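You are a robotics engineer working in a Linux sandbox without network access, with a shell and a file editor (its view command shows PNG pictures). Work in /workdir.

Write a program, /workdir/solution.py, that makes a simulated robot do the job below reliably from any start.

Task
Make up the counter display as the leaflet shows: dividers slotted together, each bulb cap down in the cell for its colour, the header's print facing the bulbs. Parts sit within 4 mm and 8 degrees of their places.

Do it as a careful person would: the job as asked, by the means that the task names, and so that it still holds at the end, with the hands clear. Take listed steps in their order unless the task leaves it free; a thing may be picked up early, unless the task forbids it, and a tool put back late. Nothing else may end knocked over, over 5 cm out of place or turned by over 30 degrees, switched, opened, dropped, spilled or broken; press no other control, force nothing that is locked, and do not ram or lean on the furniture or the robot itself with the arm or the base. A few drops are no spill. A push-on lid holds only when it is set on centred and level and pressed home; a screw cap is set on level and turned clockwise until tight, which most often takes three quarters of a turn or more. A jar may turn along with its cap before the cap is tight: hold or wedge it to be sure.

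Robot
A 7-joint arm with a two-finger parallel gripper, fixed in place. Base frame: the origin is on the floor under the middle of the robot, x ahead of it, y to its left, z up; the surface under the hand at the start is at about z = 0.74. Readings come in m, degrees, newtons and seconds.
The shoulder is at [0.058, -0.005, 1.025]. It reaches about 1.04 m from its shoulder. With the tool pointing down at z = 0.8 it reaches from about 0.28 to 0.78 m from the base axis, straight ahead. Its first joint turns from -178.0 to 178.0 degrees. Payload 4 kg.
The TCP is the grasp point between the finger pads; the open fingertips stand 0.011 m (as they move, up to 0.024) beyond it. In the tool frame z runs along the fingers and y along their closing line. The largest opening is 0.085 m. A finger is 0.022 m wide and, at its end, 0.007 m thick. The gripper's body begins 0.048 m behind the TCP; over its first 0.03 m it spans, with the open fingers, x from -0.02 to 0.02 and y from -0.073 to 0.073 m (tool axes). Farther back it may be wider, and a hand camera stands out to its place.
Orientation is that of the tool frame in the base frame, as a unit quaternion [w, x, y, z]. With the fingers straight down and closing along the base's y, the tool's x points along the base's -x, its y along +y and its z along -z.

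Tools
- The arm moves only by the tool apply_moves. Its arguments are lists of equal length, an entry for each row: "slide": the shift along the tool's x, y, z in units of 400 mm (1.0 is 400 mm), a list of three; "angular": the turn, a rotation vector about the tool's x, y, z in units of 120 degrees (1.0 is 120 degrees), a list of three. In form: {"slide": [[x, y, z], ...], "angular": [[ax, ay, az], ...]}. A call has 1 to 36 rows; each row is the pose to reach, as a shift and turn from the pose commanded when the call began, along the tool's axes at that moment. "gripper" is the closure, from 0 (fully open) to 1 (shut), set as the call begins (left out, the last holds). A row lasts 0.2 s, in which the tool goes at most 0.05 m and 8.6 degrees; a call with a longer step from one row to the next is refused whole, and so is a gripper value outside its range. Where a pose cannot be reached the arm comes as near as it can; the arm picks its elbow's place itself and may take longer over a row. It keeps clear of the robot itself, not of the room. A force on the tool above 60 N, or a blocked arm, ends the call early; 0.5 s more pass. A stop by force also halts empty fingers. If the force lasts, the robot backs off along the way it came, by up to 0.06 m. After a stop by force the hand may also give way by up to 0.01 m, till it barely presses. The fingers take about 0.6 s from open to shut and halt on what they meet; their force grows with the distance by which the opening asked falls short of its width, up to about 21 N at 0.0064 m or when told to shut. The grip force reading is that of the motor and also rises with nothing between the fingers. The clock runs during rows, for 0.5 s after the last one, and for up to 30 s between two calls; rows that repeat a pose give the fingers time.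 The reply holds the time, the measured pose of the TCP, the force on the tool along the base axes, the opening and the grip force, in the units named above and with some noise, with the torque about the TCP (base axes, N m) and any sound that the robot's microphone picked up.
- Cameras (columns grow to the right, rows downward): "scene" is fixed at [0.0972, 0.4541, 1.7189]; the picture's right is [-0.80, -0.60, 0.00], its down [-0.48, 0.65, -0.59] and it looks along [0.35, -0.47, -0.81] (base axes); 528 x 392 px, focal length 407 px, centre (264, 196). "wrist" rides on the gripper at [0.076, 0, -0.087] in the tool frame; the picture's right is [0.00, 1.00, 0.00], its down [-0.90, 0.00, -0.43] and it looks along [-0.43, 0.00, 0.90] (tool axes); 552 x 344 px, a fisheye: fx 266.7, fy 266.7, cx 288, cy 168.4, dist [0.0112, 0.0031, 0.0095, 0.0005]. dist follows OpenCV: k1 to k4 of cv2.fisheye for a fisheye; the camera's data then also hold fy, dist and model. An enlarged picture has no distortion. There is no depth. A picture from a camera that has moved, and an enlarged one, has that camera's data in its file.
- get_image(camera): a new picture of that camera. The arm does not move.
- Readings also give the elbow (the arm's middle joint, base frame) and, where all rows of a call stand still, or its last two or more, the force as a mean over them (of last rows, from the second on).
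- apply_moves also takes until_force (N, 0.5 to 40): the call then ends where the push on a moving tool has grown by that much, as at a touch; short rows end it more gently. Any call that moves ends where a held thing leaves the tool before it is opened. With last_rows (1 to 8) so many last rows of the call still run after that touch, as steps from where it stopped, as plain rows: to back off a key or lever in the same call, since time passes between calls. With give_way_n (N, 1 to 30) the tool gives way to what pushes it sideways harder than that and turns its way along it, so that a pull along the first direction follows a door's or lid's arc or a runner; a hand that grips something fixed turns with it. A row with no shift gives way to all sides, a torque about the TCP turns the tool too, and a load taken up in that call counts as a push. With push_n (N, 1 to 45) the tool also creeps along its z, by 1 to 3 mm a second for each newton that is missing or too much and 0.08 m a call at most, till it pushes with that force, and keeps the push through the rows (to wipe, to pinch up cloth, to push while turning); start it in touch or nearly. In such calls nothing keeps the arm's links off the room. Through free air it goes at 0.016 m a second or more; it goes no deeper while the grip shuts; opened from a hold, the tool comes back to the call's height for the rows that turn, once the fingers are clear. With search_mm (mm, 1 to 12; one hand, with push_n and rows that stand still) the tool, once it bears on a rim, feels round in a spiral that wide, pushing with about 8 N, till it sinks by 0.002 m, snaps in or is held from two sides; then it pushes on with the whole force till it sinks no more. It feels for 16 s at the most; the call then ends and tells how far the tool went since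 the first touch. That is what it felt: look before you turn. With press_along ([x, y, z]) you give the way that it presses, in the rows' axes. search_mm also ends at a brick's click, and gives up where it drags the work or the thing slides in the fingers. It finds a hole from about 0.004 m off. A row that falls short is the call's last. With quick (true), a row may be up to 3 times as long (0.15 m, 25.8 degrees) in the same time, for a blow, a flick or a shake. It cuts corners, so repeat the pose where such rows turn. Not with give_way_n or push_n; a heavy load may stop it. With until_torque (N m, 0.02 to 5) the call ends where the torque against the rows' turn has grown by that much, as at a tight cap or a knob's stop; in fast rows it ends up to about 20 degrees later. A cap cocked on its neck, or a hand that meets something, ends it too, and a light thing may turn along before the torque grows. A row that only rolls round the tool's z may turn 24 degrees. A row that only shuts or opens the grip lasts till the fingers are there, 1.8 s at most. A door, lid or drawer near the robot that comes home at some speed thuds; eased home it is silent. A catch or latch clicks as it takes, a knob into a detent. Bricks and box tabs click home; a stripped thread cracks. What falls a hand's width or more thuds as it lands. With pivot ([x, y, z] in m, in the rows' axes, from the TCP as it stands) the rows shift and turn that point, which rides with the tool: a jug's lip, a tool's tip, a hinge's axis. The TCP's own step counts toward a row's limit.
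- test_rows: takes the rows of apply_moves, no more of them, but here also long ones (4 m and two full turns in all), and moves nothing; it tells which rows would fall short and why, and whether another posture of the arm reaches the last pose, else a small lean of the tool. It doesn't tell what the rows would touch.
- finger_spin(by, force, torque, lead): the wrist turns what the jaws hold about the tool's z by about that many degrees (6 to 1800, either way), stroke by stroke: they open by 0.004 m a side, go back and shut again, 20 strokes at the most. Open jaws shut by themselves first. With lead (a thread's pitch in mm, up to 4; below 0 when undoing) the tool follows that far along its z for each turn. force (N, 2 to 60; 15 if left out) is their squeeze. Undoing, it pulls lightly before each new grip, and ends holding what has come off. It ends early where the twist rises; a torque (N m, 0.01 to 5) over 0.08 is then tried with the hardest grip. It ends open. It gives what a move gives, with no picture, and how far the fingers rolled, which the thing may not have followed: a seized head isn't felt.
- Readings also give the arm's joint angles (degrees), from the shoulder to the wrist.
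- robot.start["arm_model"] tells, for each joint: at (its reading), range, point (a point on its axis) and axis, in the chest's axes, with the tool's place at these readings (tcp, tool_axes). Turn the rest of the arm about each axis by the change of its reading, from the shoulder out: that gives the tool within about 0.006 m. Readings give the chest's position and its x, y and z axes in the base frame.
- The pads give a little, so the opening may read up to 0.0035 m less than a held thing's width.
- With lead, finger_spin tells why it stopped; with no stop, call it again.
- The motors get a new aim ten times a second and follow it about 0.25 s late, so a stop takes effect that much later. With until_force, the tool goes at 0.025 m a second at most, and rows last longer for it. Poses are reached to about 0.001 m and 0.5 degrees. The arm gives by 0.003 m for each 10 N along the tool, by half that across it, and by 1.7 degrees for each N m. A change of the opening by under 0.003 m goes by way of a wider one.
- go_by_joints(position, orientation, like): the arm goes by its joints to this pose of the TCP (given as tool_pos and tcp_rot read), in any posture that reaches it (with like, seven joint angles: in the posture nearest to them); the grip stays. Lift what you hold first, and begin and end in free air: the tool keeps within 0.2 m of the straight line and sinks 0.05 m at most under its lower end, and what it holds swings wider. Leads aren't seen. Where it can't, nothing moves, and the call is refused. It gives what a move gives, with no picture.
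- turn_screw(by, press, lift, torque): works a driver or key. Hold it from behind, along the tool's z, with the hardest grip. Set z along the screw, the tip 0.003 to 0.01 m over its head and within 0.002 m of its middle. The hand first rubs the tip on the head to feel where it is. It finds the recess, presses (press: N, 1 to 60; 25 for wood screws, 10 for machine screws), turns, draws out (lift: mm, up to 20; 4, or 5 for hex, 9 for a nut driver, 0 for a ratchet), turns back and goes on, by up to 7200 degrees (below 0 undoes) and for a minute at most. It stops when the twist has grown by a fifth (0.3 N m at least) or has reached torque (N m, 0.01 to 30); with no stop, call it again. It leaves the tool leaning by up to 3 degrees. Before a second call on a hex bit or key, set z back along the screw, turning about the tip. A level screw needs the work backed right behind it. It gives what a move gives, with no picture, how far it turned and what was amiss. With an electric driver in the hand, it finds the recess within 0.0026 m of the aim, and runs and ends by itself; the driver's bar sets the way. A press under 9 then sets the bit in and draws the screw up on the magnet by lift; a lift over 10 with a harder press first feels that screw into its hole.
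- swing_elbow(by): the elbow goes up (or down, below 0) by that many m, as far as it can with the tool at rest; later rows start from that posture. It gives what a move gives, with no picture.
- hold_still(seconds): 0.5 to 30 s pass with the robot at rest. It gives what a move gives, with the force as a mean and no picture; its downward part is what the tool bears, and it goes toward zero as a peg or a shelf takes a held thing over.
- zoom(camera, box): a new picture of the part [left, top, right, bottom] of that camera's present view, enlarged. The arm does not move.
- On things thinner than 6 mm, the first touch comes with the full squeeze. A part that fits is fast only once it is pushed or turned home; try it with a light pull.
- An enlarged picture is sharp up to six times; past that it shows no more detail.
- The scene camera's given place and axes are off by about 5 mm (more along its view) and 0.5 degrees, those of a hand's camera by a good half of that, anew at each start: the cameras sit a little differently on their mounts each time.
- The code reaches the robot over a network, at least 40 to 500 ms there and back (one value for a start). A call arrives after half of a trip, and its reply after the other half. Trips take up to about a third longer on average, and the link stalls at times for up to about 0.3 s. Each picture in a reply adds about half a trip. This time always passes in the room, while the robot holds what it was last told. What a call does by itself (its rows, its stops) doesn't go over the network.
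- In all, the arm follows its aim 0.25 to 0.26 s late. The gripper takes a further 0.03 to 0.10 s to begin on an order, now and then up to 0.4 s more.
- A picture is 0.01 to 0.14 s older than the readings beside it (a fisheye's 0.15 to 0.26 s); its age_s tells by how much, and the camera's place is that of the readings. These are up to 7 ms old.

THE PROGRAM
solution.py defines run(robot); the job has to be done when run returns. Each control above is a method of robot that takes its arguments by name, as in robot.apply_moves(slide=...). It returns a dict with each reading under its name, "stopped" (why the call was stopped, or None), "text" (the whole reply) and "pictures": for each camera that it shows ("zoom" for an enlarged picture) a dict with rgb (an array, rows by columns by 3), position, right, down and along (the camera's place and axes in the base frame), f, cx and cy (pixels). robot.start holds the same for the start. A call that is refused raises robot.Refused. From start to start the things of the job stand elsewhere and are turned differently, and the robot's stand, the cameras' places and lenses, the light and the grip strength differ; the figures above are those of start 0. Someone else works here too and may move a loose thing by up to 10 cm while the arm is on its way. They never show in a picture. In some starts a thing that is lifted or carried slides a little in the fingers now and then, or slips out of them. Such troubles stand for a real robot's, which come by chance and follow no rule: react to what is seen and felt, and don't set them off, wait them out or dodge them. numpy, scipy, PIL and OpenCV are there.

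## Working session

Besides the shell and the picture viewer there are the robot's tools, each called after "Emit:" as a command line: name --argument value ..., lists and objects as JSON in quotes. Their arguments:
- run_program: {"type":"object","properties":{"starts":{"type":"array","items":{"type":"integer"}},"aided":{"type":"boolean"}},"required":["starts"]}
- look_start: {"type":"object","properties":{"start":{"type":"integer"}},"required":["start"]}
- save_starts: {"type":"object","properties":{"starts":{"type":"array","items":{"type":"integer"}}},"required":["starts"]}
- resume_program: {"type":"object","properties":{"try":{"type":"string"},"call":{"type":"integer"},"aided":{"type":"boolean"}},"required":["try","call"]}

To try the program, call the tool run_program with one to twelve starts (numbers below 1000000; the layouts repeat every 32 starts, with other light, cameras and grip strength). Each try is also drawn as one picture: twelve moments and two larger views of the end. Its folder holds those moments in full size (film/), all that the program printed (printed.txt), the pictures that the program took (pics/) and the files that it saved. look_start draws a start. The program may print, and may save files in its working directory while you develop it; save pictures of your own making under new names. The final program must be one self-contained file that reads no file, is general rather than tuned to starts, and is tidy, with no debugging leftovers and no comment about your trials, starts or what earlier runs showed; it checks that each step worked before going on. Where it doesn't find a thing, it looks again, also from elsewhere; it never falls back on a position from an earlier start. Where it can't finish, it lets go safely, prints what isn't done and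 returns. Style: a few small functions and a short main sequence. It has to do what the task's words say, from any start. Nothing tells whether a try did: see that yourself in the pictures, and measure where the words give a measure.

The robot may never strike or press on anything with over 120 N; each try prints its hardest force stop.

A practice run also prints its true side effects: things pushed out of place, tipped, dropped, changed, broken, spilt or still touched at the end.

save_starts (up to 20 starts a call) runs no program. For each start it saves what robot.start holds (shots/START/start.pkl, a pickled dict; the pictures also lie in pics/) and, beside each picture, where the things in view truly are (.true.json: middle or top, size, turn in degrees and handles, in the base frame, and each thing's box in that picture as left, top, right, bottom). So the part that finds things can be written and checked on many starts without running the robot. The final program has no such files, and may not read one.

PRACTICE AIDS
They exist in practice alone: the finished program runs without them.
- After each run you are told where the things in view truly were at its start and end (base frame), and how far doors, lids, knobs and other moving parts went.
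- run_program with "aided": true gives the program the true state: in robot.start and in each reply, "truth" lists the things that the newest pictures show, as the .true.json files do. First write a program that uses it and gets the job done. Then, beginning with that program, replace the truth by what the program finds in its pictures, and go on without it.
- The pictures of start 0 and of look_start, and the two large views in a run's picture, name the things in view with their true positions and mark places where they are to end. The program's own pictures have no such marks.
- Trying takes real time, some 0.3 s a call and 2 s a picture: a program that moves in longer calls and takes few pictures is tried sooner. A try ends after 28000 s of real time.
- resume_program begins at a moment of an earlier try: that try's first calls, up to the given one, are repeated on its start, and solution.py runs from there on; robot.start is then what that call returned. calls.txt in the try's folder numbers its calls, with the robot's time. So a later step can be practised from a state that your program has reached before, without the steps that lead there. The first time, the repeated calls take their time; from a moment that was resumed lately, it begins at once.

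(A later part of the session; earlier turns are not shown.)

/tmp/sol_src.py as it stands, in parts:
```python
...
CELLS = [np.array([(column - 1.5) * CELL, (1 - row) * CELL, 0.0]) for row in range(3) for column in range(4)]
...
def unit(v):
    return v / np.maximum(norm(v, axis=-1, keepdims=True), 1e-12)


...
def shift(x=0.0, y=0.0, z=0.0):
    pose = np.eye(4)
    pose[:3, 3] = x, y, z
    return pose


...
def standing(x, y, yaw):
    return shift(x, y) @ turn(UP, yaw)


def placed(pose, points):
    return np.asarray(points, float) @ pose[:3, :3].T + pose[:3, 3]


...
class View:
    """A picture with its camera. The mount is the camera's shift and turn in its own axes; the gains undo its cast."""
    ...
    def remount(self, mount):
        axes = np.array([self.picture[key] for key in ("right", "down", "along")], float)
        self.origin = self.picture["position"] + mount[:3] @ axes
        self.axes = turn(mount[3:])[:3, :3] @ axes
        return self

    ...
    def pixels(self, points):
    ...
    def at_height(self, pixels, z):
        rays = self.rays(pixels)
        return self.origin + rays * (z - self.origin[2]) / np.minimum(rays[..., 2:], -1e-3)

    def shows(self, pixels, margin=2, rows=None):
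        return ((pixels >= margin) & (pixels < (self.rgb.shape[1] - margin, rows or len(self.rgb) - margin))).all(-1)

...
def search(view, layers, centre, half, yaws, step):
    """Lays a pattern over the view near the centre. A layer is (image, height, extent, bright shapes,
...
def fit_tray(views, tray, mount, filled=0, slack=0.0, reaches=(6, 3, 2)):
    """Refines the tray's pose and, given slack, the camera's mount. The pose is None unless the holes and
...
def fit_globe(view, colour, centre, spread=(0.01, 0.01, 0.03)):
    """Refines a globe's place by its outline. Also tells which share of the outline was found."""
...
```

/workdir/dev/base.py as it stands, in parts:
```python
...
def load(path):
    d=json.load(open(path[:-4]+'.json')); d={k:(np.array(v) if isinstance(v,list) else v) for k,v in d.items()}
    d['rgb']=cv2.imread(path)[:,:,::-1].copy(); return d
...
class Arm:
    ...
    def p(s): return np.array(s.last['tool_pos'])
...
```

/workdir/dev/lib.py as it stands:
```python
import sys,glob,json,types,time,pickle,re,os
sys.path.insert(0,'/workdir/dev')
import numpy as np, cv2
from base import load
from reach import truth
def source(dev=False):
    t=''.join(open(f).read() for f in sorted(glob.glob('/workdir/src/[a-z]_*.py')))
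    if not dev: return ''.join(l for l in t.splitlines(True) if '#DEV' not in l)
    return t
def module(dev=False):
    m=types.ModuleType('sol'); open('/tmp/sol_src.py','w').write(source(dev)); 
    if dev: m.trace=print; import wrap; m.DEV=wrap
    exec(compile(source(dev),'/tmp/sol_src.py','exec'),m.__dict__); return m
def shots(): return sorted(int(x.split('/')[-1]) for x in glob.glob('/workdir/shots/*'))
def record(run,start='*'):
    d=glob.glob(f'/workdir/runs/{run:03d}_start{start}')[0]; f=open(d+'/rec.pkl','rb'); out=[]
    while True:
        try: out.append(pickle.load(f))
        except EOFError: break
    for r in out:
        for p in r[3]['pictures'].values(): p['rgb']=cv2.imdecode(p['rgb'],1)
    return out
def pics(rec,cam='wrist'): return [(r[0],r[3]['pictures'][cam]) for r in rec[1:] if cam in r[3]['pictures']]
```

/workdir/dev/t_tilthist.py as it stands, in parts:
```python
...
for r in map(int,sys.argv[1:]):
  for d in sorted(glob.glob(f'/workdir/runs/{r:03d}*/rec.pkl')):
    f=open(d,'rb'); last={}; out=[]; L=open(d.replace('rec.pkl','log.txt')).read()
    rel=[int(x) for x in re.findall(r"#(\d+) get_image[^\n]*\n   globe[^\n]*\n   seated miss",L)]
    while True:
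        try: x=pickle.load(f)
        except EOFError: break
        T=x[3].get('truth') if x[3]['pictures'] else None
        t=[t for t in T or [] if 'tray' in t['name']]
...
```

```bash
cd /workdir/dev && cat > t_lean.py <<'E'
from lib import *
from multiprocessing import Pool
m=module()
PLAN=[dict(g='green',r='red',y='yellow',b='blue')[c] for c in 'grybbgryybgr']
def one(d):
    L=open(d.replace('rec.pkl','log.txt')).read(); t=re.search(r'TRAY \[(.*?)\] (\S+) \[(.*?)\]( \[(.*?)\])?',L)
    if not t: return []
    mount=np.array(t[3].split(),float); gains=np.array(t[5].split(),float) if t[5] else 1.0
    rel=[int(x) for x in re.findall(r"#(\d+) get_image[^\n]*\n   globe[^\n]*\n   seated miss",L)]
    f=open(d,'rb'); out=[]
    while True:
        try: x=pickle.load(f)
        except EOFError: break
        if not rel or x[0]<rel[0] or 'wrist' not in x[3]['pictures']: continue
        T=x[3].get('truth'); t=[t for t in T or [] if 'tray' in t['name']]
        if not t: continue
        true=m.standing(*t[0]['centre'][:2],t[0]['yaw'])@m.shift(0,-0.0039); p=x[3]['pictures']['wrist']
        if np.linalg.norm((p['position']-true[:3,3])[:2])>0.2: continue
        p['rgb']=cv2.imdecode(p['rgb'],1); v=m.View(p,mount,gains); k=min(12,sum(n<=x[0] for n in rel))
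        tray,_=m.fit_tray([v],true,mount,k)
        if tray is None: out.append((x[0] in rel,-1)+(np.nan,)*7); continue
        for t in T:
            if 'bulb' not in t['name']: continue
            q=m.placed(np.linalg.inv(true),t['centre']); e=[np.linalg.norm(q[:2]-c[:2]) for c in m.CELLS]; i=int(np.argmin(e))
            if e[i]>0.02 or q[2]>0.785: continue
            c=m.placed(tray,m.CELLS[i]+(m.SEAT+m.STEM)*m.UP); px=v.pixels(c)
            if not v.shows(px,10,m.FINGER_ROW+(60 if x[0] in rel else -10)): continue
            seen,found=m.fit_globe(v,PLAN[i],c,(0.005,0.005,0.005)); off=(v.at_height(v.pixels(seen),c[2])-c)*1000
            ang=np.degrees(np.arccos(m.unit(v.origin-c)[2])); rad=m.unit((c-v.origin)*[1,1,0])
            out.append((x[0] in rel,i,t['tilt'],found,np.linalg.norm(off),ang,v.origin[2]-c[2],off@rad,'gryb'.index(PLAN[i][0])))
    return out
ds=[d for r in (42,44) for d in sorted(glob.glob(f'/workdir/runs/{r:03d}*/rec.pkl'))]+[f'/workdir/runs/{x}/rec.pkl' for x in('033_start35','033_start37','033_start38','038_start46','038_start76')]
with Pool(2) as p: R=np.array([o for r in p.map(one,ds) for o in r],float)
np.save('/tmp/lean.npy',R)
E
time python t_lean.py; python - <<'E'
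import numpy as np
np.set_printoptions(precision=2,suppress=True,linewidth=200)
R=np.load('/tmp/lean.npy'); print('no tray',(R[:,1]<0).sum(),((R[:,1]<0)&(R[:,0]>0)).sum()); R=R[R[:,1]>=0]
for name,k in [('h<.17',R[:,6]<.17),('.17-.22',(R[:,6]>.17)&(R[:,6]<.22)),('>.22',R[:,6]>.22)]:
  for a0,a1 in((0,15),(15,25),(25,35),(35,50)):
    u=k&(R[:,5]>a0)&(R[:,5]<=a1)&(R[:,2]==0); t=k&(R[:,5]>a0)&(R[:,5]<=a1)&(R[:,2]>=6)
    if u.sum(): print(name,a0,u.sum(),'found',np.percentile(R[u,3],[1,10,50]),'off',np.percentile(R[u,4],[50,90,99,100]),'rad',R[u,7].mean().round(2),'tilted',t.sum(),np.percentile(R[t,4],[0,10,50]) if t.any() else '')
for c in range(4):
    u=(R[:,8]==c)&(R[:,2]==0)&(R[:,5]<30); print(c,np.percentile(R[u,3],[1,10,50]),np.percentile(R[u,4],[50,90,99,100]))
E
```

```text
no tray 53 18
h<.17 0 82 found [0.29 0.44 0.65] off [0.77 1.43 1.79 1.91] rad -0.11 tilted 2 [6.84 7.03 7.82]
h<.17 15 216 found [0.52 0.65 0.83] off [0.71 1.34 1.96 2.38] rad 0.37 tilted 10 [4.39 4.64 6.26]
h<.17 25 311 found [0.42 0.62 0.79] off [0.85 1.68 3.04 6.57] rad 0.66 tilted 12 [4.88 5.55 7.55]
h<.17 35 347 found [0.2  0.41 0.71] off [ 1.24  2.54  7.85 23.83] rad 0.91 tilted 7 [5.25 5.34 6.4 ]
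.17-.22 0 107 found [0.56 0.64 0.85] off [0.64 1.2  1.54 2.12] rad -0.04 tilted 4 [5.46 5.51 6.36]
.17-.22 15 219 found [0.65 0.75 0.9 ] off [0.7  1.29 1.66 5.69] rad 0.43 tilted 7 [4.16 4.27 7.23]
.17-.22 25 209 found [0.54 0.73 0.9 ] off [1.06 1.85 2.45 2.74] rad 0.93 tilted 8 [5.06 5.31 6.92]
.17-.22 35 138 found [0.5  0.73 0.85] off [1.6  2.65 3.92 5.54] rad 1.4 tilted 1 [7.75 7.75 7.75]
>.22 0 131 found [0.79 0.92 1.  ] off [0.77 1.5  2.21 2.39] rad 0.39 tilted 9 [4.7  5.03 5.65]
>.22 15 151 found [0.79 0.9  1.  ] off [0.99 1.96 2.65 2.76] rad 0.82 tilted 4 [5.86 6.16 7.61]
>.22 25 167 found [0.66 0.85 0.98] off [1.53 2.38 3.34 5.67] rad 1.36 tilted 6 [4.85 5.24 5.89]
>.22 35 15 found [0.79 0.81 0.9 ] off [1.68 2.33 2.46 2.49] rad 1.6 tilted 0 
0 [0.4  0.6  0.79] [0.82 1.47 2.24 6.57]
1 [0.6  0.73 0.94] [0.77 1.52 2.73 4.47]
2 [0.54 0.75 0.92] [0.73 1.88 2.96 3.89]
3 [0.6  0.79 0.96] [1.05 1.89 2.42 5.69]
real	2m13.996s
user	3m57.180s
sys	0m1.429s
```

```bash
cd /workdir && python - <<'E'
import glob,re
n=0
for d in sorted(glob.glob('runs/04[24]_*/log.txt')):
    L=open(d).read().split('\n')
    for i,l in enumerate(L):
        m=re.match(r'NOTE pressed 0 (-?\d+)',l)
        if not m: continue
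        w=float(re.search(r' w=(\S+)',L[i-1])[1])
        if w<0.03: continue
        n+=1
        if int(m[1])>=4:
            held=[x for x in L[i-12:i] if 'TRUE held' in x]
            nxt=L[i+1] if 'search_mm' in L[i+1] else ''
            print(d.split('/')[1],re.search(r'#\d+',L[i-1])[0],m[1],re.search(r'F=\[.*?\] T=\[.*?\]',L[i-1])[0],held and held[-1][-38:], nxt[nxt.find(']  ')+3:][:110] if nxt else '')
print(n, sum(open(d).read().count('seated miss') for d in glob.glob('runs/04[24]_*/log.txt')))
E
```

```text
042_start112 #141 11 F=[1.7, -2.3, 6.1] T=[-0.06, -0.04, 0.02] ] left after look [0.9 0.8 0.2] tilt 0 #142 apply_moves {'push_n': 7, 'press_along': [np.float64(0.006529540323958737), np.float64(-0.005414302031712
042_start114 #187 6 F=[0.3, 0.4, -0.4] T=[0.0, 0.0, 0.0] eft after look [ 0.7 -1.6  0.2] tilt 1 the tool went since the first touch: [-0.0094, 0.0053, 0.0013]
042_start123 #207 5 F=[0.1, 0.4, -0.6] T=[-0.02, 0.0, 0.02] eft after look [ 1.9 -1.3 -0.7] tilt 2 the tool went since the first touch: [0.0004, -0.0006, -0.0007]
042_start126 #206 10 F=[-2.2, -3.1, 6.6] T=[-0.15, 0.09, 0.0] eft after look [ 0.8  0.7 -0.1] tilt 0 the tool went since the first touch: [-0.0005, -0.0003, -0.0003]
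042_start126 #281 5 F=[-1.1, 0.7, -0.4] T=[-0.04, 0.02, 0.03] [] 
042_start97 #139 10 F=[-2.2, 0.3, 6.4] T=[0.05, 0.09, 0.01] eft after look [ 0.8  0.4 -0.8] tilt 1 the tool went since the first touch: [-0.0002, -0.0006, -0.0007]
042_start97 #156 9 F=[-1.6, 1.6, 5.9] T=[0.07, 0.11, 0.0] [] #157 apply_moves {'push_n': 7, 'press_along': [np.float64(-0.007882957178529087), np.float64(0.006149626244269
042_start98 #157 5 F=[-0.9, 1.3, 1.9] T=[0.05, 0.06, 0.02] eft after look [ 1.2  0.  -0.9] tilt 1 the tool went since the first touch: [0.0005, -0.0002, -0.0005]
042_start98 #175 6 F=[0.2, -0.7, 0.2] T=[-0.02, 0.0, -0.02] eft after look [ 0.6 -1.  -0.8] tilt 0 the tool went since the first touch: [-0.0011, -0.0007, -0.0005]
042_start98 #223 4 F=[-1.0, -1.5, 1.3] T=[-0.03, -0.01, 0.0] eft after look [ 0.7 -0.4 -0.2] tilt 0 
044_start120 #191 6 F=[-1.9, 1.2, -0.8] T=[0.05, 0.08, 0.02] eft after look [ 0.   0.9 -0. ] tilt 0 the tool went since the first touch: [-0.0007, -0.0006, -0.0005]
044_start120 #210 12 F=[-1.9, -1.6, 5.8] T=[-0.08, 0.03, -0.03] ft after look [ 0.   1.9 -1.8] tilt 12 #211 apply_moves {'push_n': 7, 'press_along': [np.float64(0.004215827151086806), np.float64(0.0014919388305079
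044_start133 #172 9 F=[-3.6, -0.9, 7.4] T=[0.0, 0.11, -0.01] [] #173 apply_moves {'push_n': 7, 'press_along': [np.float64(0.06795869718810232), np.float64(0.00772176043328323
044_start134 #211 7 F=[-0.2, -0.5, -0.1] T=[-0.04, 0.02, -0.02] eft after look [-0.1  0.8  0.3] tilt 1 the tool went since the first touch: [0.0006, -0.0004, -0.0003]
044_start135 #301 13 F=[-4.5, -0.3, 5.8] T=[0.09, 0.11, 0.04] [] #302 apply_moves {'push_n': 7, 'press_along': [np.float64(-0.6389711495038386), np.float64(0.00320916309981975
044_start141 #135 11 F=[-2.4, 0.3, 6.7] T=[-0.01, 0.13, 0.04] [] the tool went since the first touch: [-0.0007, -0.0004, -0.0012]
71 255
```

```bash
cd /workdir && wc -l src/*.py && cat src/a_head.py src/b_view.py src/c_arm.py
```

```text
  140 src/a_head.py
  139 src/b_view.py
  195 src/c_arm.py
  235 src/d_find.py
  176 src/e_job.py
   78 src/f_put.py
  127 src/g_cards.py
  120 src/h_bulbs.py
  141 src/h_stray.py
   94 src/i_seat.py
   35 src/z_main.py
 1480 total
"""Makes up the counter display: the dividers, the bulbs by the leaflet's plan, then the header card."""
import contextlib
import functools
import heapq
import itertools

import cv2
import numpy as np
from numpy.linalg import inv, norm
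from scipy.optimize import least_squares
from scipy.spatial.transform import Rotation

X, Y, UP = np.eye(3)
TABLE = 0.74

# The tray's frame lies under the middle of its cells: x along the rows, y toward the header's slot.
CELL, HOLE_RADIUS = 0.062, 0.0136
SEAT, FLOOR, RIM, BACK_RIM = TABLE + 0.004, TABLE + 0.022, TABLE + 0.0405, TABLE + 0.0585
TRAY_SIDE, TRAY_FRONT, TRAY_BACK, HEADER_SLOT = 0.131, -0.0968, 0.1038, 0.09825
TRAY_PARTS = [(-TRAY_SIDE, TRAY_SIDE, TRAY_FRONT, TRAY_BACK, FLOOR), (-TRAY_SIDE, TRAY_SIDE, TRAY_FRONT, -0.093, RIM),
              (-TRAY_SIDE, -0.124, TRAY_FRONT, TRAY_BACK, RIM), (0.124, TRAY_SIDE, TRAY_FRONT, TRAY_BACK, RIM),
              (-TRAY_SIDE, TRAY_SIDE, 0.093, TRAY_BACK, RIM), (-TRAY_SIDE, TRAY_SIDE, 0.1, TRAY_BACK, BACK_RIM)]
CELLS = [np.array([(column - 1.5) * CELL, (1 - row) * CELL, 0.0]) for row in range(3) for column in range(4)]

# A card's frame lies in the middle of its top edge, x along it. Sizes are length, thickness, height.
CARD_SIZE = {"long divider": (0.254, 0.0027, 0.026), "short divider": (0.184, 0.0027, 0.026),
             "header": (0.244, 0.0025, 0.150)}
NOTCHES = {"long divider": (-CELL, 0, CELL), "short divider": (-CELL / 2, CELL / 2)}  # in the top, in the bottom edge
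RACK_FOOT, RACK_TOP, CHAMFER = TABLE + 0.008, TABLE + 0.018, 0.0015
RACK_SLOTS = {-0.084: "short divider", -0.042: "short divider", 0.0: "short divider",
              0.042: "long divider", 0.084: "long divider", 0.125: "header"}

# A bulb's frame lies in the middle of its globe, z away from the cap.
GLOBE, STEM, CAP_RADIUS = 0.0225, 0.050, 0.013
LYING, LEANING = 76, 50  # its tilt flat on the table, and the tilt taken for one that rests on something else
HUES = {"red": (4, 16), "yellow": (54, 13), "green": (112, 26), "blue": (216, 16)}
TRAY_TINT = (1.04, 1.0, 0.93)  # the tray's cream, in the light that the hues are given for
CONTRASTS = {"red": (1, -1, 0), "yellow": (1, 0, -1), "green": (0, 1, -1.45), "blue": (0, -1, 1)}

# The leaflet's frame lies under the middle of its plan "from above", x to the reader's right.
PLAN_PITCH, PLAN_HEIGHT, LEAFLET_LEAN = 0.0211, TABLE + 0.0435, 30


class Unfinished(Exception):
    """A step could not be done."""


class Slipped(Exception):
    """The thing in the hand has left it."""


# ---------------------------------------------------------------- geometry

def unit(v):
    return v / np.maximum(norm(v, axis=-1, keepdims=True), 1e-12)


def bearing(v):
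    return np.degrees(np.arctan2(v[1], v[0]))


def wrap(degrees):
    return (degrees + 180) % 360 - 180


def shift(x=0.0, y=0.0, z=0.0):
    pose = np.eye(4)
    pose[:3, 3] = x, y, z
    return pose


def turn(axis, degrees=1.0):
    pose = np.eye(4)
    pose[:3, :3] = cv2.Rodrigues(np.asarray(axis, float) * np.radians(degrees))[0]
    return pose


def turn_of(pose):
    return Rotation.from_matrix(pose[:3, :3]).as_rotvec(degrees=True)


def standing(x, y, yaw):
    return shift(x, y) @ turn(UP, yaw)


def placed(pose, points):
    return np.asarray(points, float) @ pose[:3, :3].T + pose[:3, 3]


def between(a, b, share):
    step = inv(a) @ b
    return a @ shift(*step[:3, 3] * share) @ turn(turn_of(step), share)


def apart(a, b):
    """How far two poses differ, in m, with a degree counted as a millimetre."""
    return max(norm(a[:3, 3] - b[:3, 3]), norm(turn_of(inv(a) @ b)) / 1000)


def box(x0, x1, y0, y1, z=0.0):
    return np.array([[x0, y0, z], [x1, y0, z], [x1, y1, z], [x0, y1, z]])


def ring(radius, count):
    angles = np.arange(count) * 2 * np.pi / count
    return radius * np.c_[np.cos(angles), np.sin(angles), np.zeros(count)]


def strokes(corners, count):
    """Short strokes (pairs of points) spread along each side of a polygon."""
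    shares = (np.arange(count)[:, None, None] + np.array([[0.5], [0.6]])) / count
    return np.concatenate([a + shares * (b - a) for a, b in zip(corners, np.roll(corners, -1, 0))])


def solid(pose, low, high, rounding=0.0):
    """An obstacle: a box between two corners in the given frame, grown by the rounding."""
    return pose @ shift(*np.add(low, high) / 2), np.subtract(high, low) / 2, rounding


def clearance(points, solids):
    least, columns = np.inf, np.vstack([points.T, np.ones(len(points))])
    for pose, half, rounding in solids:
        beyond = np.abs(inv(pose)[:3] @ columns) - half[:, None]
        depth = beyond.max(0).min()
        if depth - rounding < least:
            least = min(least, (depth if depth < 0 else norm(beyond.clip(0), axis=0).min()) - rounding)
    return least


def cheapest(options, costs):
    """The option that costs least, or None. costs(*option) yields its costs, the quickly known ones first."""
    queue = [(0.0, i, option, costs(*option)) for i, option in enumerate(options)]
    while queue[0][0] < np.inf:
        total, i, option, rest = queue[0]
        cost = next(rest, None)
        if cost is None:
            trace('GRIP', option, total) #DEV
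            return option
        heapq.heapreplace(queue, (total + cost, i, option, rest))
    return None


# ---------------------------------------------------------------- pictures

def sample(image, pixels):
    return cv2.remap(image, pixels.astype(np.float32), None, cv2.INTER_LINEAR, borderMode=cv2.BORDER_REPLICATE)


class View:
    """A picture with its camera. The mount is the camera's shift and turn in its own axes; the gains undo its cast."""

    def __init__(self, picture, mount=np.zeros(6), gains=1.0):
        self.picture = picture
        self.rgb = cv2.GaussianBlur(np.float32(picture["rgb"] / 255 * gains), (0, 0), 0.7)
        self.hsv = cv2.split(cv2.cvtColor(self.rgb, cv2.COLOR_RGB2HSV))
        self.centre = np.array([picture["cx"], picture["cy"]]) - 0.5
        self.remount(mount)

    def remount(self, mount):
        axes = np.array([self.picture[key] for key in ("right", "down", "along")], float)
        self.origin = self.picture["position"] + mount[:3] @ axes
        self.axes = turn(mount[3:])[:3, :3] @ axes
        return self

    def _bend(self, angle):
        return 1 + sum(k * angle ** (2 * i + 2) for i, k in enumerate(self.picture["dist"]))

    def pixels(self, points):
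        local = (points - self.origin) @ self.axes.T
        if self.picture.get("model") == "fisheye":
            angle = np.arctan2(np.hypot(local[..., :1], local[..., 1:2]), local[..., 2:])
            flat = unit(local[..., :2]) * angle * self._bend(angle)
        else:
            flat = local[..., :2] / np.maximum(local[..., 2:], 1e-3)
        return flat * self.picture["f"] + self.centre

    def rays(self, pixels):
        flat = (np.asarray(pixels, float) - self.centre) / self.picture["f"]
        if self.picture.get("model") != "fisheye":
            return unit(np.concatenate([flat, np.ones_like(flat[..., :1])], -1)) @ self.axes
        bent = angle = norm(flat, axis=-1, keepdims=True)
        for _ in range(6):
            angle = bent / self._bend(angle)
        return np.concatenate([unit(flat) * np.sin(angle), np.cos(angle)], -1) @ self.axes

    def at_height(self, pixels, z):
        rays = self.rays(pixels)
        return self.origin + rays * (z - self.origin[2]) / np.minimum(rays[..., 2:], -1e-3)

    def shows(self, pixels, margin=2, rows=None):
        return ((pixels >= margin) & (pixels < (self.rgb.shape[1] - margin, rows or len(self.rgb) - margin))).all(-1)

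    def from_above(self, image, centre, half, z, step):
        """The image as a square map of the plane at height z, with the place of each map pixel."""
        ticks = np.arange(-round(half / step), round(half / step) + 1) * step
        x, y = np.meshgrid(centre[0] + ticks, centre[1] + ticks)
        places = np.dstack([x, y, np.full_like(x, z)])
        pixels = self.pixels(places)
        return sample(image, pixels) * self.shows(pixels, 0), places

    def tinted(self, hue, width, saturation=0.25, value=0.2):
        h, s, v = self.hsv
        return ((np.abs(wrap(h - hue)) < width) & (s > saturation) & (v > value)).astype(np.float32)

    def table(self):
        return self.tinted(160, 14, 0.25, 0.1)

    def pale(self):
        grey = self.rgb.min(2)
        return np.minimum(grey / np.percentile(grey, 99), 1.0).astype(np.float32)

    def uncovered(self):
        """One where nothing of a bulb, a divider or the hand is near, else not a number."""
        covered = sum(self.tinted(*hue, 0.4, 0.45) for hue in HUES.values()) + self.tinted(35, 13, 0.35)
        covered[FINGER_ROW - 10:] += self.hsv[2][FINGER_ROW - 10:] < 0.25
        return np.where(cv2.dilate(covered, np.ones((3, 3))) > 0, np.nan, 1).astype(np.float32)

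    def card_tone(self, kind):
        """An image in which the edge of such a card is bright."""
        image = self.rgb @ np.float32((1, 0, 0) if kind == "header" else (1, 0, -1))
        image[FINGER_ROW:] = np.nan
        return image

    def tan(self, least=0.0):
        return np.clip(6 * (self.rgb[..., 0] - self.rgb[..., 2] - least), 0, 1) * self.tinted(35, 13, 0.15)


def search(view, layers, centre, half, yaws, step):
    """Lays a pattern over the view near the centre. A layer is (image, height, extent, bright shapes,
    dark shapes). Returns the best fitting separate poses as (contrast, pose), the best first."""
    size = round(0.19 / step)
    maps = [view.from_above(image, centre, half + size * step, z, step) for image, z, *_ in layers]
    scores = []
    for yaw in yaws:
        score = 0
        for (plan, _), (_, _, extent, bright, dark) in zip(maps, layers):
            pattern = np.zeros((2 * size + 1, 2 * size + 1), np.float32)
            for sign, shape in [(-1, extent)] + [(1, s) for s in bright] + [(-1, s) for s in dark]:
                corners = placed(turn(UP, yaw), shape)[:, :2] / step + size
                cv2.fillPoly(pattern, [np.round(corners * 16).astype(np.int32)], sign, shift=4)
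            pattern = (pattern > 0) / (pattern > 0).sum() - (pattern < 0) / (pattern < 0).sum()
            score = score + cv2.matchTemplate(plan, pattern.astype(np.float32), cv2.TM_CCORR) / len(layers)
        scores.append(score)
    best, which = np.max(scores, 0), np.argmax(scores, 0)
    places = maps[0][1][size:-size, size:-size]
    found = []
    while len(found) < 3 and best.max() > 0:
        at = np.unravel_index(best.argmax(), best.shape)
        found.append((best[at], standing(*places[at][:2], yaws[which[at]])))
        best[norm(places - places[at], axis=-1) < 0.15] = 0
    return found


def find_edges(image, marks, reach):
    """For strokes in pixels, the nearby edges that are bright on their left: places, normals, whether found."""
    normals = unit(marks[:, 1] - marks[:, 0])[:, ::-1] * [1, -1]
    offsets = np.arange(-reach - 1, reach + 1.01, 0.25)
    profiles = sample(image, marks[:, None, 0] + offsets[:, None] * normals[:, None])
    slopes, offsets = np.nan_to_num(profiles[:, 8:] - profiles[:, :-8]), offsets[4:-4]
    steepest, peaks = slopes.max(1, keepdims=True), offsets[slopes.argmax(1)]
    weights = np.maximum(slopes - 0.6 * steepest, 1e-9) * (np.abs(offsets - peaks[:, None]) < 1.6)
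    places = marks[:, 0] + normals * (weights @ offsets / weights.sum(1))[:, None]
    inside = ((places > 1.5) & (places < np.array(image.shape[::-1]) - 2.5)).all(1)
    return places, normals, inside & (steepest[:, 0] > 0.04) & (np.abs(peaks) < reach)


def fit(images, model, spread, reaches=(6, 3, 2)):
    """Fits an outline to the images' edges. model(x) gives its strokes in each image; x starts at zero and
    is expected within the spread. Returns x and, for each stroke, whether it lies on an edge."""
    x = np.zeros(len(spread))
    for reach in reaches:
        edges = [find_edges(image, marks, reach) for image, marks in zip(images, model(x * spread))]
        places, normals, found = (np.concatenate(part) for part in zip(*edges))

        def misses(x):
            return ((np.concatenate(model(x * spread))[:, 0] - places) * normals).sum(1) * found

        x = least_squares(lambda x: np.r_[misses(x), 0.3 * x], x, loss="cauchy", f_scale=reach / 4, max_nfev=12).x
    return x * spread, found & (np.abs(misses(x)) < 1.0)


# ---------------------------------------------------------------- the arm

SHOULDER, UPPER_ARM, FOREARM, HAND = np.array([0.06, 0.0, 1.025]), 0.4208, 0.3143, 0.3096
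DOWN = turn(Y, 180)
OPEN, CRUISE = 0.085, TABLE + 0.23
HOVER = TABLE + 0.088  # a carried thing waits with its lowest point at this height
CAMERA, CAMERA_LEAN, SIGHT = np.array([0.0762, 0.0, -0.0865]), 25.5, unit(np.array([-0.2, 0.0, 1.0]))
FINGER_ROW = 205  # the hand's pictures are free of the fingers above this row


def tips(opening):
    """How far the fingertips stand beyond the TCP."""
    return np.sqrt(0.0575 ** 2 - (opening / 2 - 0.0057) ** 2) - 0.033


def hand_outline(opening):
    """Points on the gripper, the wrist and the cameras, in the tool frame."""
    end, side = tips(opening), opening / 2
    heights = [-0.24, -0.11, -0.088, -0.064, end - 0.050, end - 0.037, end - 0.033, end]
    depths = [0.042, 0.042, 0.036, 0.020, 0.018, 0.013, 0.011, 0.011]
    widths = [0.042, 0.042, 0.060, 0.064 + side / 5, side + 0.032, side + 0.018, side + 0.007, side + 0.007]
    sections = [box(-0.007, 0.007, -side - y, side + y, end - z) for y in (0.01, 0.013) for z in (0.013, 0.025)]
    sections += [box(0.058, 0.102, -0.024, 0.024, z) for z in (-0.08, -0.10, -0.12)]
    sections += [box(-0.058, 0.0, -0.025, 0.025, z) for z in (-0.09, -0.125)]
    sections += [box(0.0, 0.078, -0.047, 0.047, z) for z in (-0.14, -0.17)]
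    for z in np.r_[heights, np.arange(-0.22, end, 0.012)]:
        x, y = np.interp(z, heights, depths), np.interp(z, heights, widths)
        sections.append(box(-x, x, -y, y, z))
    return np.concatenate(sections + [strokes(section, 4)[:, 0] for section in sections])


def twist(pose):
    """The last joint's turn from its stop (0 to 360) with the elbow up, or None if the pose is out of reach."""
    wrist = pose[:3, 3] - HAND * pose[:3, 2] - SHOULDER
    span = norm(wrist)
    if not 0.27 < span < 0.726:
        return None
    along = (UPPER_ARM ** 2 - FOREARM ** 2 + span ** 2) / (2 * span)
    elbow = along * unit(wrist) + np.sqrt(UPPER_ARM ** 2 - along ** 2) * unit(UP - wrist * wrist[2] / span ** 2)
    forearm = unit(wrist - elbow) @ pose[:3, :3]
    return bearing(-forearm) % 360 if -0.40 < forearm[2] < 0.985 else None


def strain(pose):
    """A cost for being near the last joint's stop; infinite out of reach."""
    angle = twist(pose)
    return np.inf if angle is None else 3 * max(0.0, 18 - abs(wrap(angle)))


def polar(pose, angle):
    """The pose as azimuth, radius, height, yaw and lean; the yaw is counted on for the given twist."""
    offset, z = pose[:3, 3] - SHOULDER, pose[:3, 2]
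    lean = unit(np.cross(z, UP)) * np.degrees(np.arccos(np.clip(-z[2], -1, 1)))
    yaw, azimuth = bearing((turn(-lean) @ pose @ DOWN)[:3, 0]), bearing(offset)
    return np.array([azimuth, norm(offset[:2]), pose[2, 3], azimuth + angle + wrap(yaw - azimuth - angle), *lean])


def from_polar(azimuth, radius, height, yaw, *lean):
    x, y, _ = SHOULDER + radius * turn(UP, azimuth)[:3, 0]
    return shift(x, y, height) @ turn(lean) @ turn(UP, yaw) @ DOWN


def viewpoint(target, distance, angle, slant=0):
    """A tool pose with about the given twist and outward lean whose camera sees the target past the fingers."""
    for lean in sorted(range(-30, 70, 5), key=lambda lean: abs(lean - slant)):
        pose = (shift(*target) @ turn(UP, bearing(target - SHOULDER)) @ turn(Y, -lean) @ turn(UP, angle) @ DOWN
                @ shift(*-(CAMERA + distance * SIGHT)))
        if twist(pose) is not None:
            return pose
    raise Unfinished("a place to be looked at is out of reach")


class Arm:
    """Keeps track of the commanded pose, on which all rows build, and of the latest readings."""

    def __init__(self, robot):
        self.robot, self.mount, self.gains, self.bias = robot, np.zeros(6), np.ones(3), np.zeros(3)
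        self.keep_off, self.load = [], np.zeros((0, 3))
        self._read(robot.start)
        self.pose = self.measured

    def _read(self, reply):
        self.measured = shift(*reply["tool_pos"] + self.bias)
        self.measured[:3, :3] = Rotation.from_quat(np.roll(reply["tcp_rot"], -1)).as_matrix()
        self.opening, self.joints = reply["gripper_width"], reply["joint angles"]
        self.force, self.torque = np.array(reply["force"]), np.array(reply["torque"])
        if len(self.load) and (self.opening < 0.0012 or "left the tool" in (reply["stopped"] or "")):
            self.pose, self.load = self.measured, self.load[:0]
            raise Slipped("a thing slipped out of the fingers")
        return reply

    def look(self):
        """A picture from the hand, with the tool's pose at that moment."""
        view = View(self.robot.get_image(camera="wrist")["pictures"]["wrist"], self.mount, self.gains)
        camera = shift(*view.picture["position"])
        camera[:3, :3] = np.transpose([view.picture[key] for key in ("right", "down", "along")])
        view.tool = camera @ inv(shift(*CAMERA) @ turn(Y, -CAMERA_LEAN) @ turn(UP, 90))
        self.bias += 0.2 * (view.tool - self.measured)[:3, 3].clip(-0.001, 0.001)
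        self.pose, self.measured = between(self.pose, view.tool, 0.6), view.tool
        return view

    def follow(self, path, **options):
        """Runs through the poses, one a row. False if the arm stopped short."""
        while path:
            steps = itertools.takewhile(lambda step: norm(turn_of(step)) < 135, inv(self.pose) @ path[:36])
            slides, turns = zip(*[(list(step[:3, 3] / 0.4), list(turn_of(step) / 120)) for step in steps])
            reply = self._read(self.robot.apply_moves(slide=list(slides), angular=list(turns), **options))
            self.pose, path = path[len(slides) - 1], path[len(slides):]
            if reply["stopped"] or apart(self.pose, self.measured) > 0.008:
                self.pose = self.measured
                return False
        return True

    def glide(self, way, pace=0.046, **options):
        """Follows a finely given way from the present pose at an even pace, easing in and out."""
        way = [self.pose] + way
        steps = [inv(a) @ b for a, b in zip(way, way[1:])]
        effort = np.cumsum([0] + [max(norm(s[:3, 3]) / pace, norm(turn_of(s)) / 7.8, 1e-6) for s in steps])
        rows = np.r_[0.5, np.ones(int(effort[-1])), 0.5, 0.1, 0.0]
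        marks = np.interp(np.cumsum(rows) / rows.sum() * effort[-1], effort, np.arange(len(way)))
        before = np.minimum(marks.astype(int), len(way) - 2)
        return self.follow([between(way[i], way[i + 1], mark - i) for i, mark in zip(before, marks)], **options)

    def line(self, goal, pace=0.03, **options):
        return self.glide([goal], pace, **options)

    def feel(self, goal, force=4.0, step=0.005):
        """Goes slowly in a straight line. False if it met something on the way."""
        count = int(apart(self.pose, goal) / step) + 1
        return self.follow([between(self.pose, goal, (i + 1) / count) for i in range(count)], until_force=force)

    def tangled(self):
        """Whether the shoulder or the wrist is flipped over, so that its joints would soon meet their stops."""
        swivel = wrap(self.joints[0] - bearing(self.pose[:3, 3] - SHOULDER))
        return abs(swivel) > 90 or abs(self.joints[4]) > 110 or self.joints[5] < -20

    def untangle(self):
        """Brings the arm back to its usual posture, high up and near the base."""
        self.line(shift(z=max(0.01, CRUISE - self.pose[2, 3])) @ self.pose)
        azimuth, _, _, yaw, *_ = polar(self.pose, 180)
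        for radius, height in ((0.45, 1.08), (0.48, 1.05), (0.51, 1.02), (0.42, 1.1)):
            pose = from_polar(azimuth, radius, height, yaw, 0, 0, 0)
            self.line(shift(*(pose - self.pose)[:3, 3]) @ self.pose)
            with contextlib.suppress(self.robot.Refused):
                self._read(self.robot.go_by_joints(
                    position=list(pose[:3, 3]), orientation=list(np.roll(Rotation.from_matrix(pose[:3, :3]).as_quat(), 1)),
                    like=[azimuth, 20, 0, 80, 0, 80, twist(pose) - 180]))
                self.pose = self.measured
                return

    def travel(self, goal, opening=None):
        """Goes up, round the base and down to the goal. Where the way is blocked or out of reach, the arm
        draws in and the hand leans less."""
        if self.tangled():
            trace('NOTE untangle', self.joints) #DEV
            self.untangle()
        start, end = polar(self.pose, self.joints[6] + 180), polar(goal, twist(goal) or 180)
        outline = np.r_[hand_outline(self.opening), self.load]
        height = max(min(start[2], end[2]), CRUISE, HOVER + 0.02 + outline[:, 2].max())
        corners = [start, end]
        if max(norm((goal - self.pose)[:2, 3]) / 0.03, abs(end[3] - start[3]) / 15, norm((end - start)[4:]) / 10) > 1:
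            corners[1:1] = [np.r_[c[:2], max(c[2], height), c[3:]] for c in corners]
        way = []
        for a, b in zip(corners, corners[1:]):
            for place in np.linspace(a, b, 21)[1:]:
                while place[1] > 0.45 and (twist(from_polar(*place)) is None or
                                           clearance(placed(from_polar(*place), outline), self.keep_off) < 0.012):
                    place[1] -= 0.004
                while norm(place[4:]) > 10 and twist(from_polar(*place)) is None:
                    place[4:] *= 0.9
                way.append(from_polar(*place))
        return self.glide(way + [goal], **({} if opening is None else {"gripper": 1 - opening / OPEN}))

    def trim(self, goal, point=None):
        """Shifts sideways until a point of the tool frame, else the load's foot, is where the goal would have it."""
        if point is None:
            heights = placed(goal, self.load)[:, 2]
            point = self.load[heights < heights.min() + 0.002].mean(0)
        for _ in range(2):
            x, y, _ = placed(goal, point) - placed(self.measured, point)
            if np.hypot(x, y) > 0.0007:
                self.follow([shift(0.8 * x, 0.8 * y) @ self.pose] * 2)

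    def press(self, **options):
        """Pushes down lightly for a moment; with search_mm it also feels round for an opening."""
        still = [[0.0, 0.0, 0.0]] * 6
        self._read(self.robot.apply_moves(slide=still, angular=still, push_n=7, press_along=list(-self.pose[2, :3]),
                                          **options))
        self.pose = self.measured

    def grip(self, opening):
        self.follow([self.pose], gripper=1 - opening / OPEN)
        return self.opening
```

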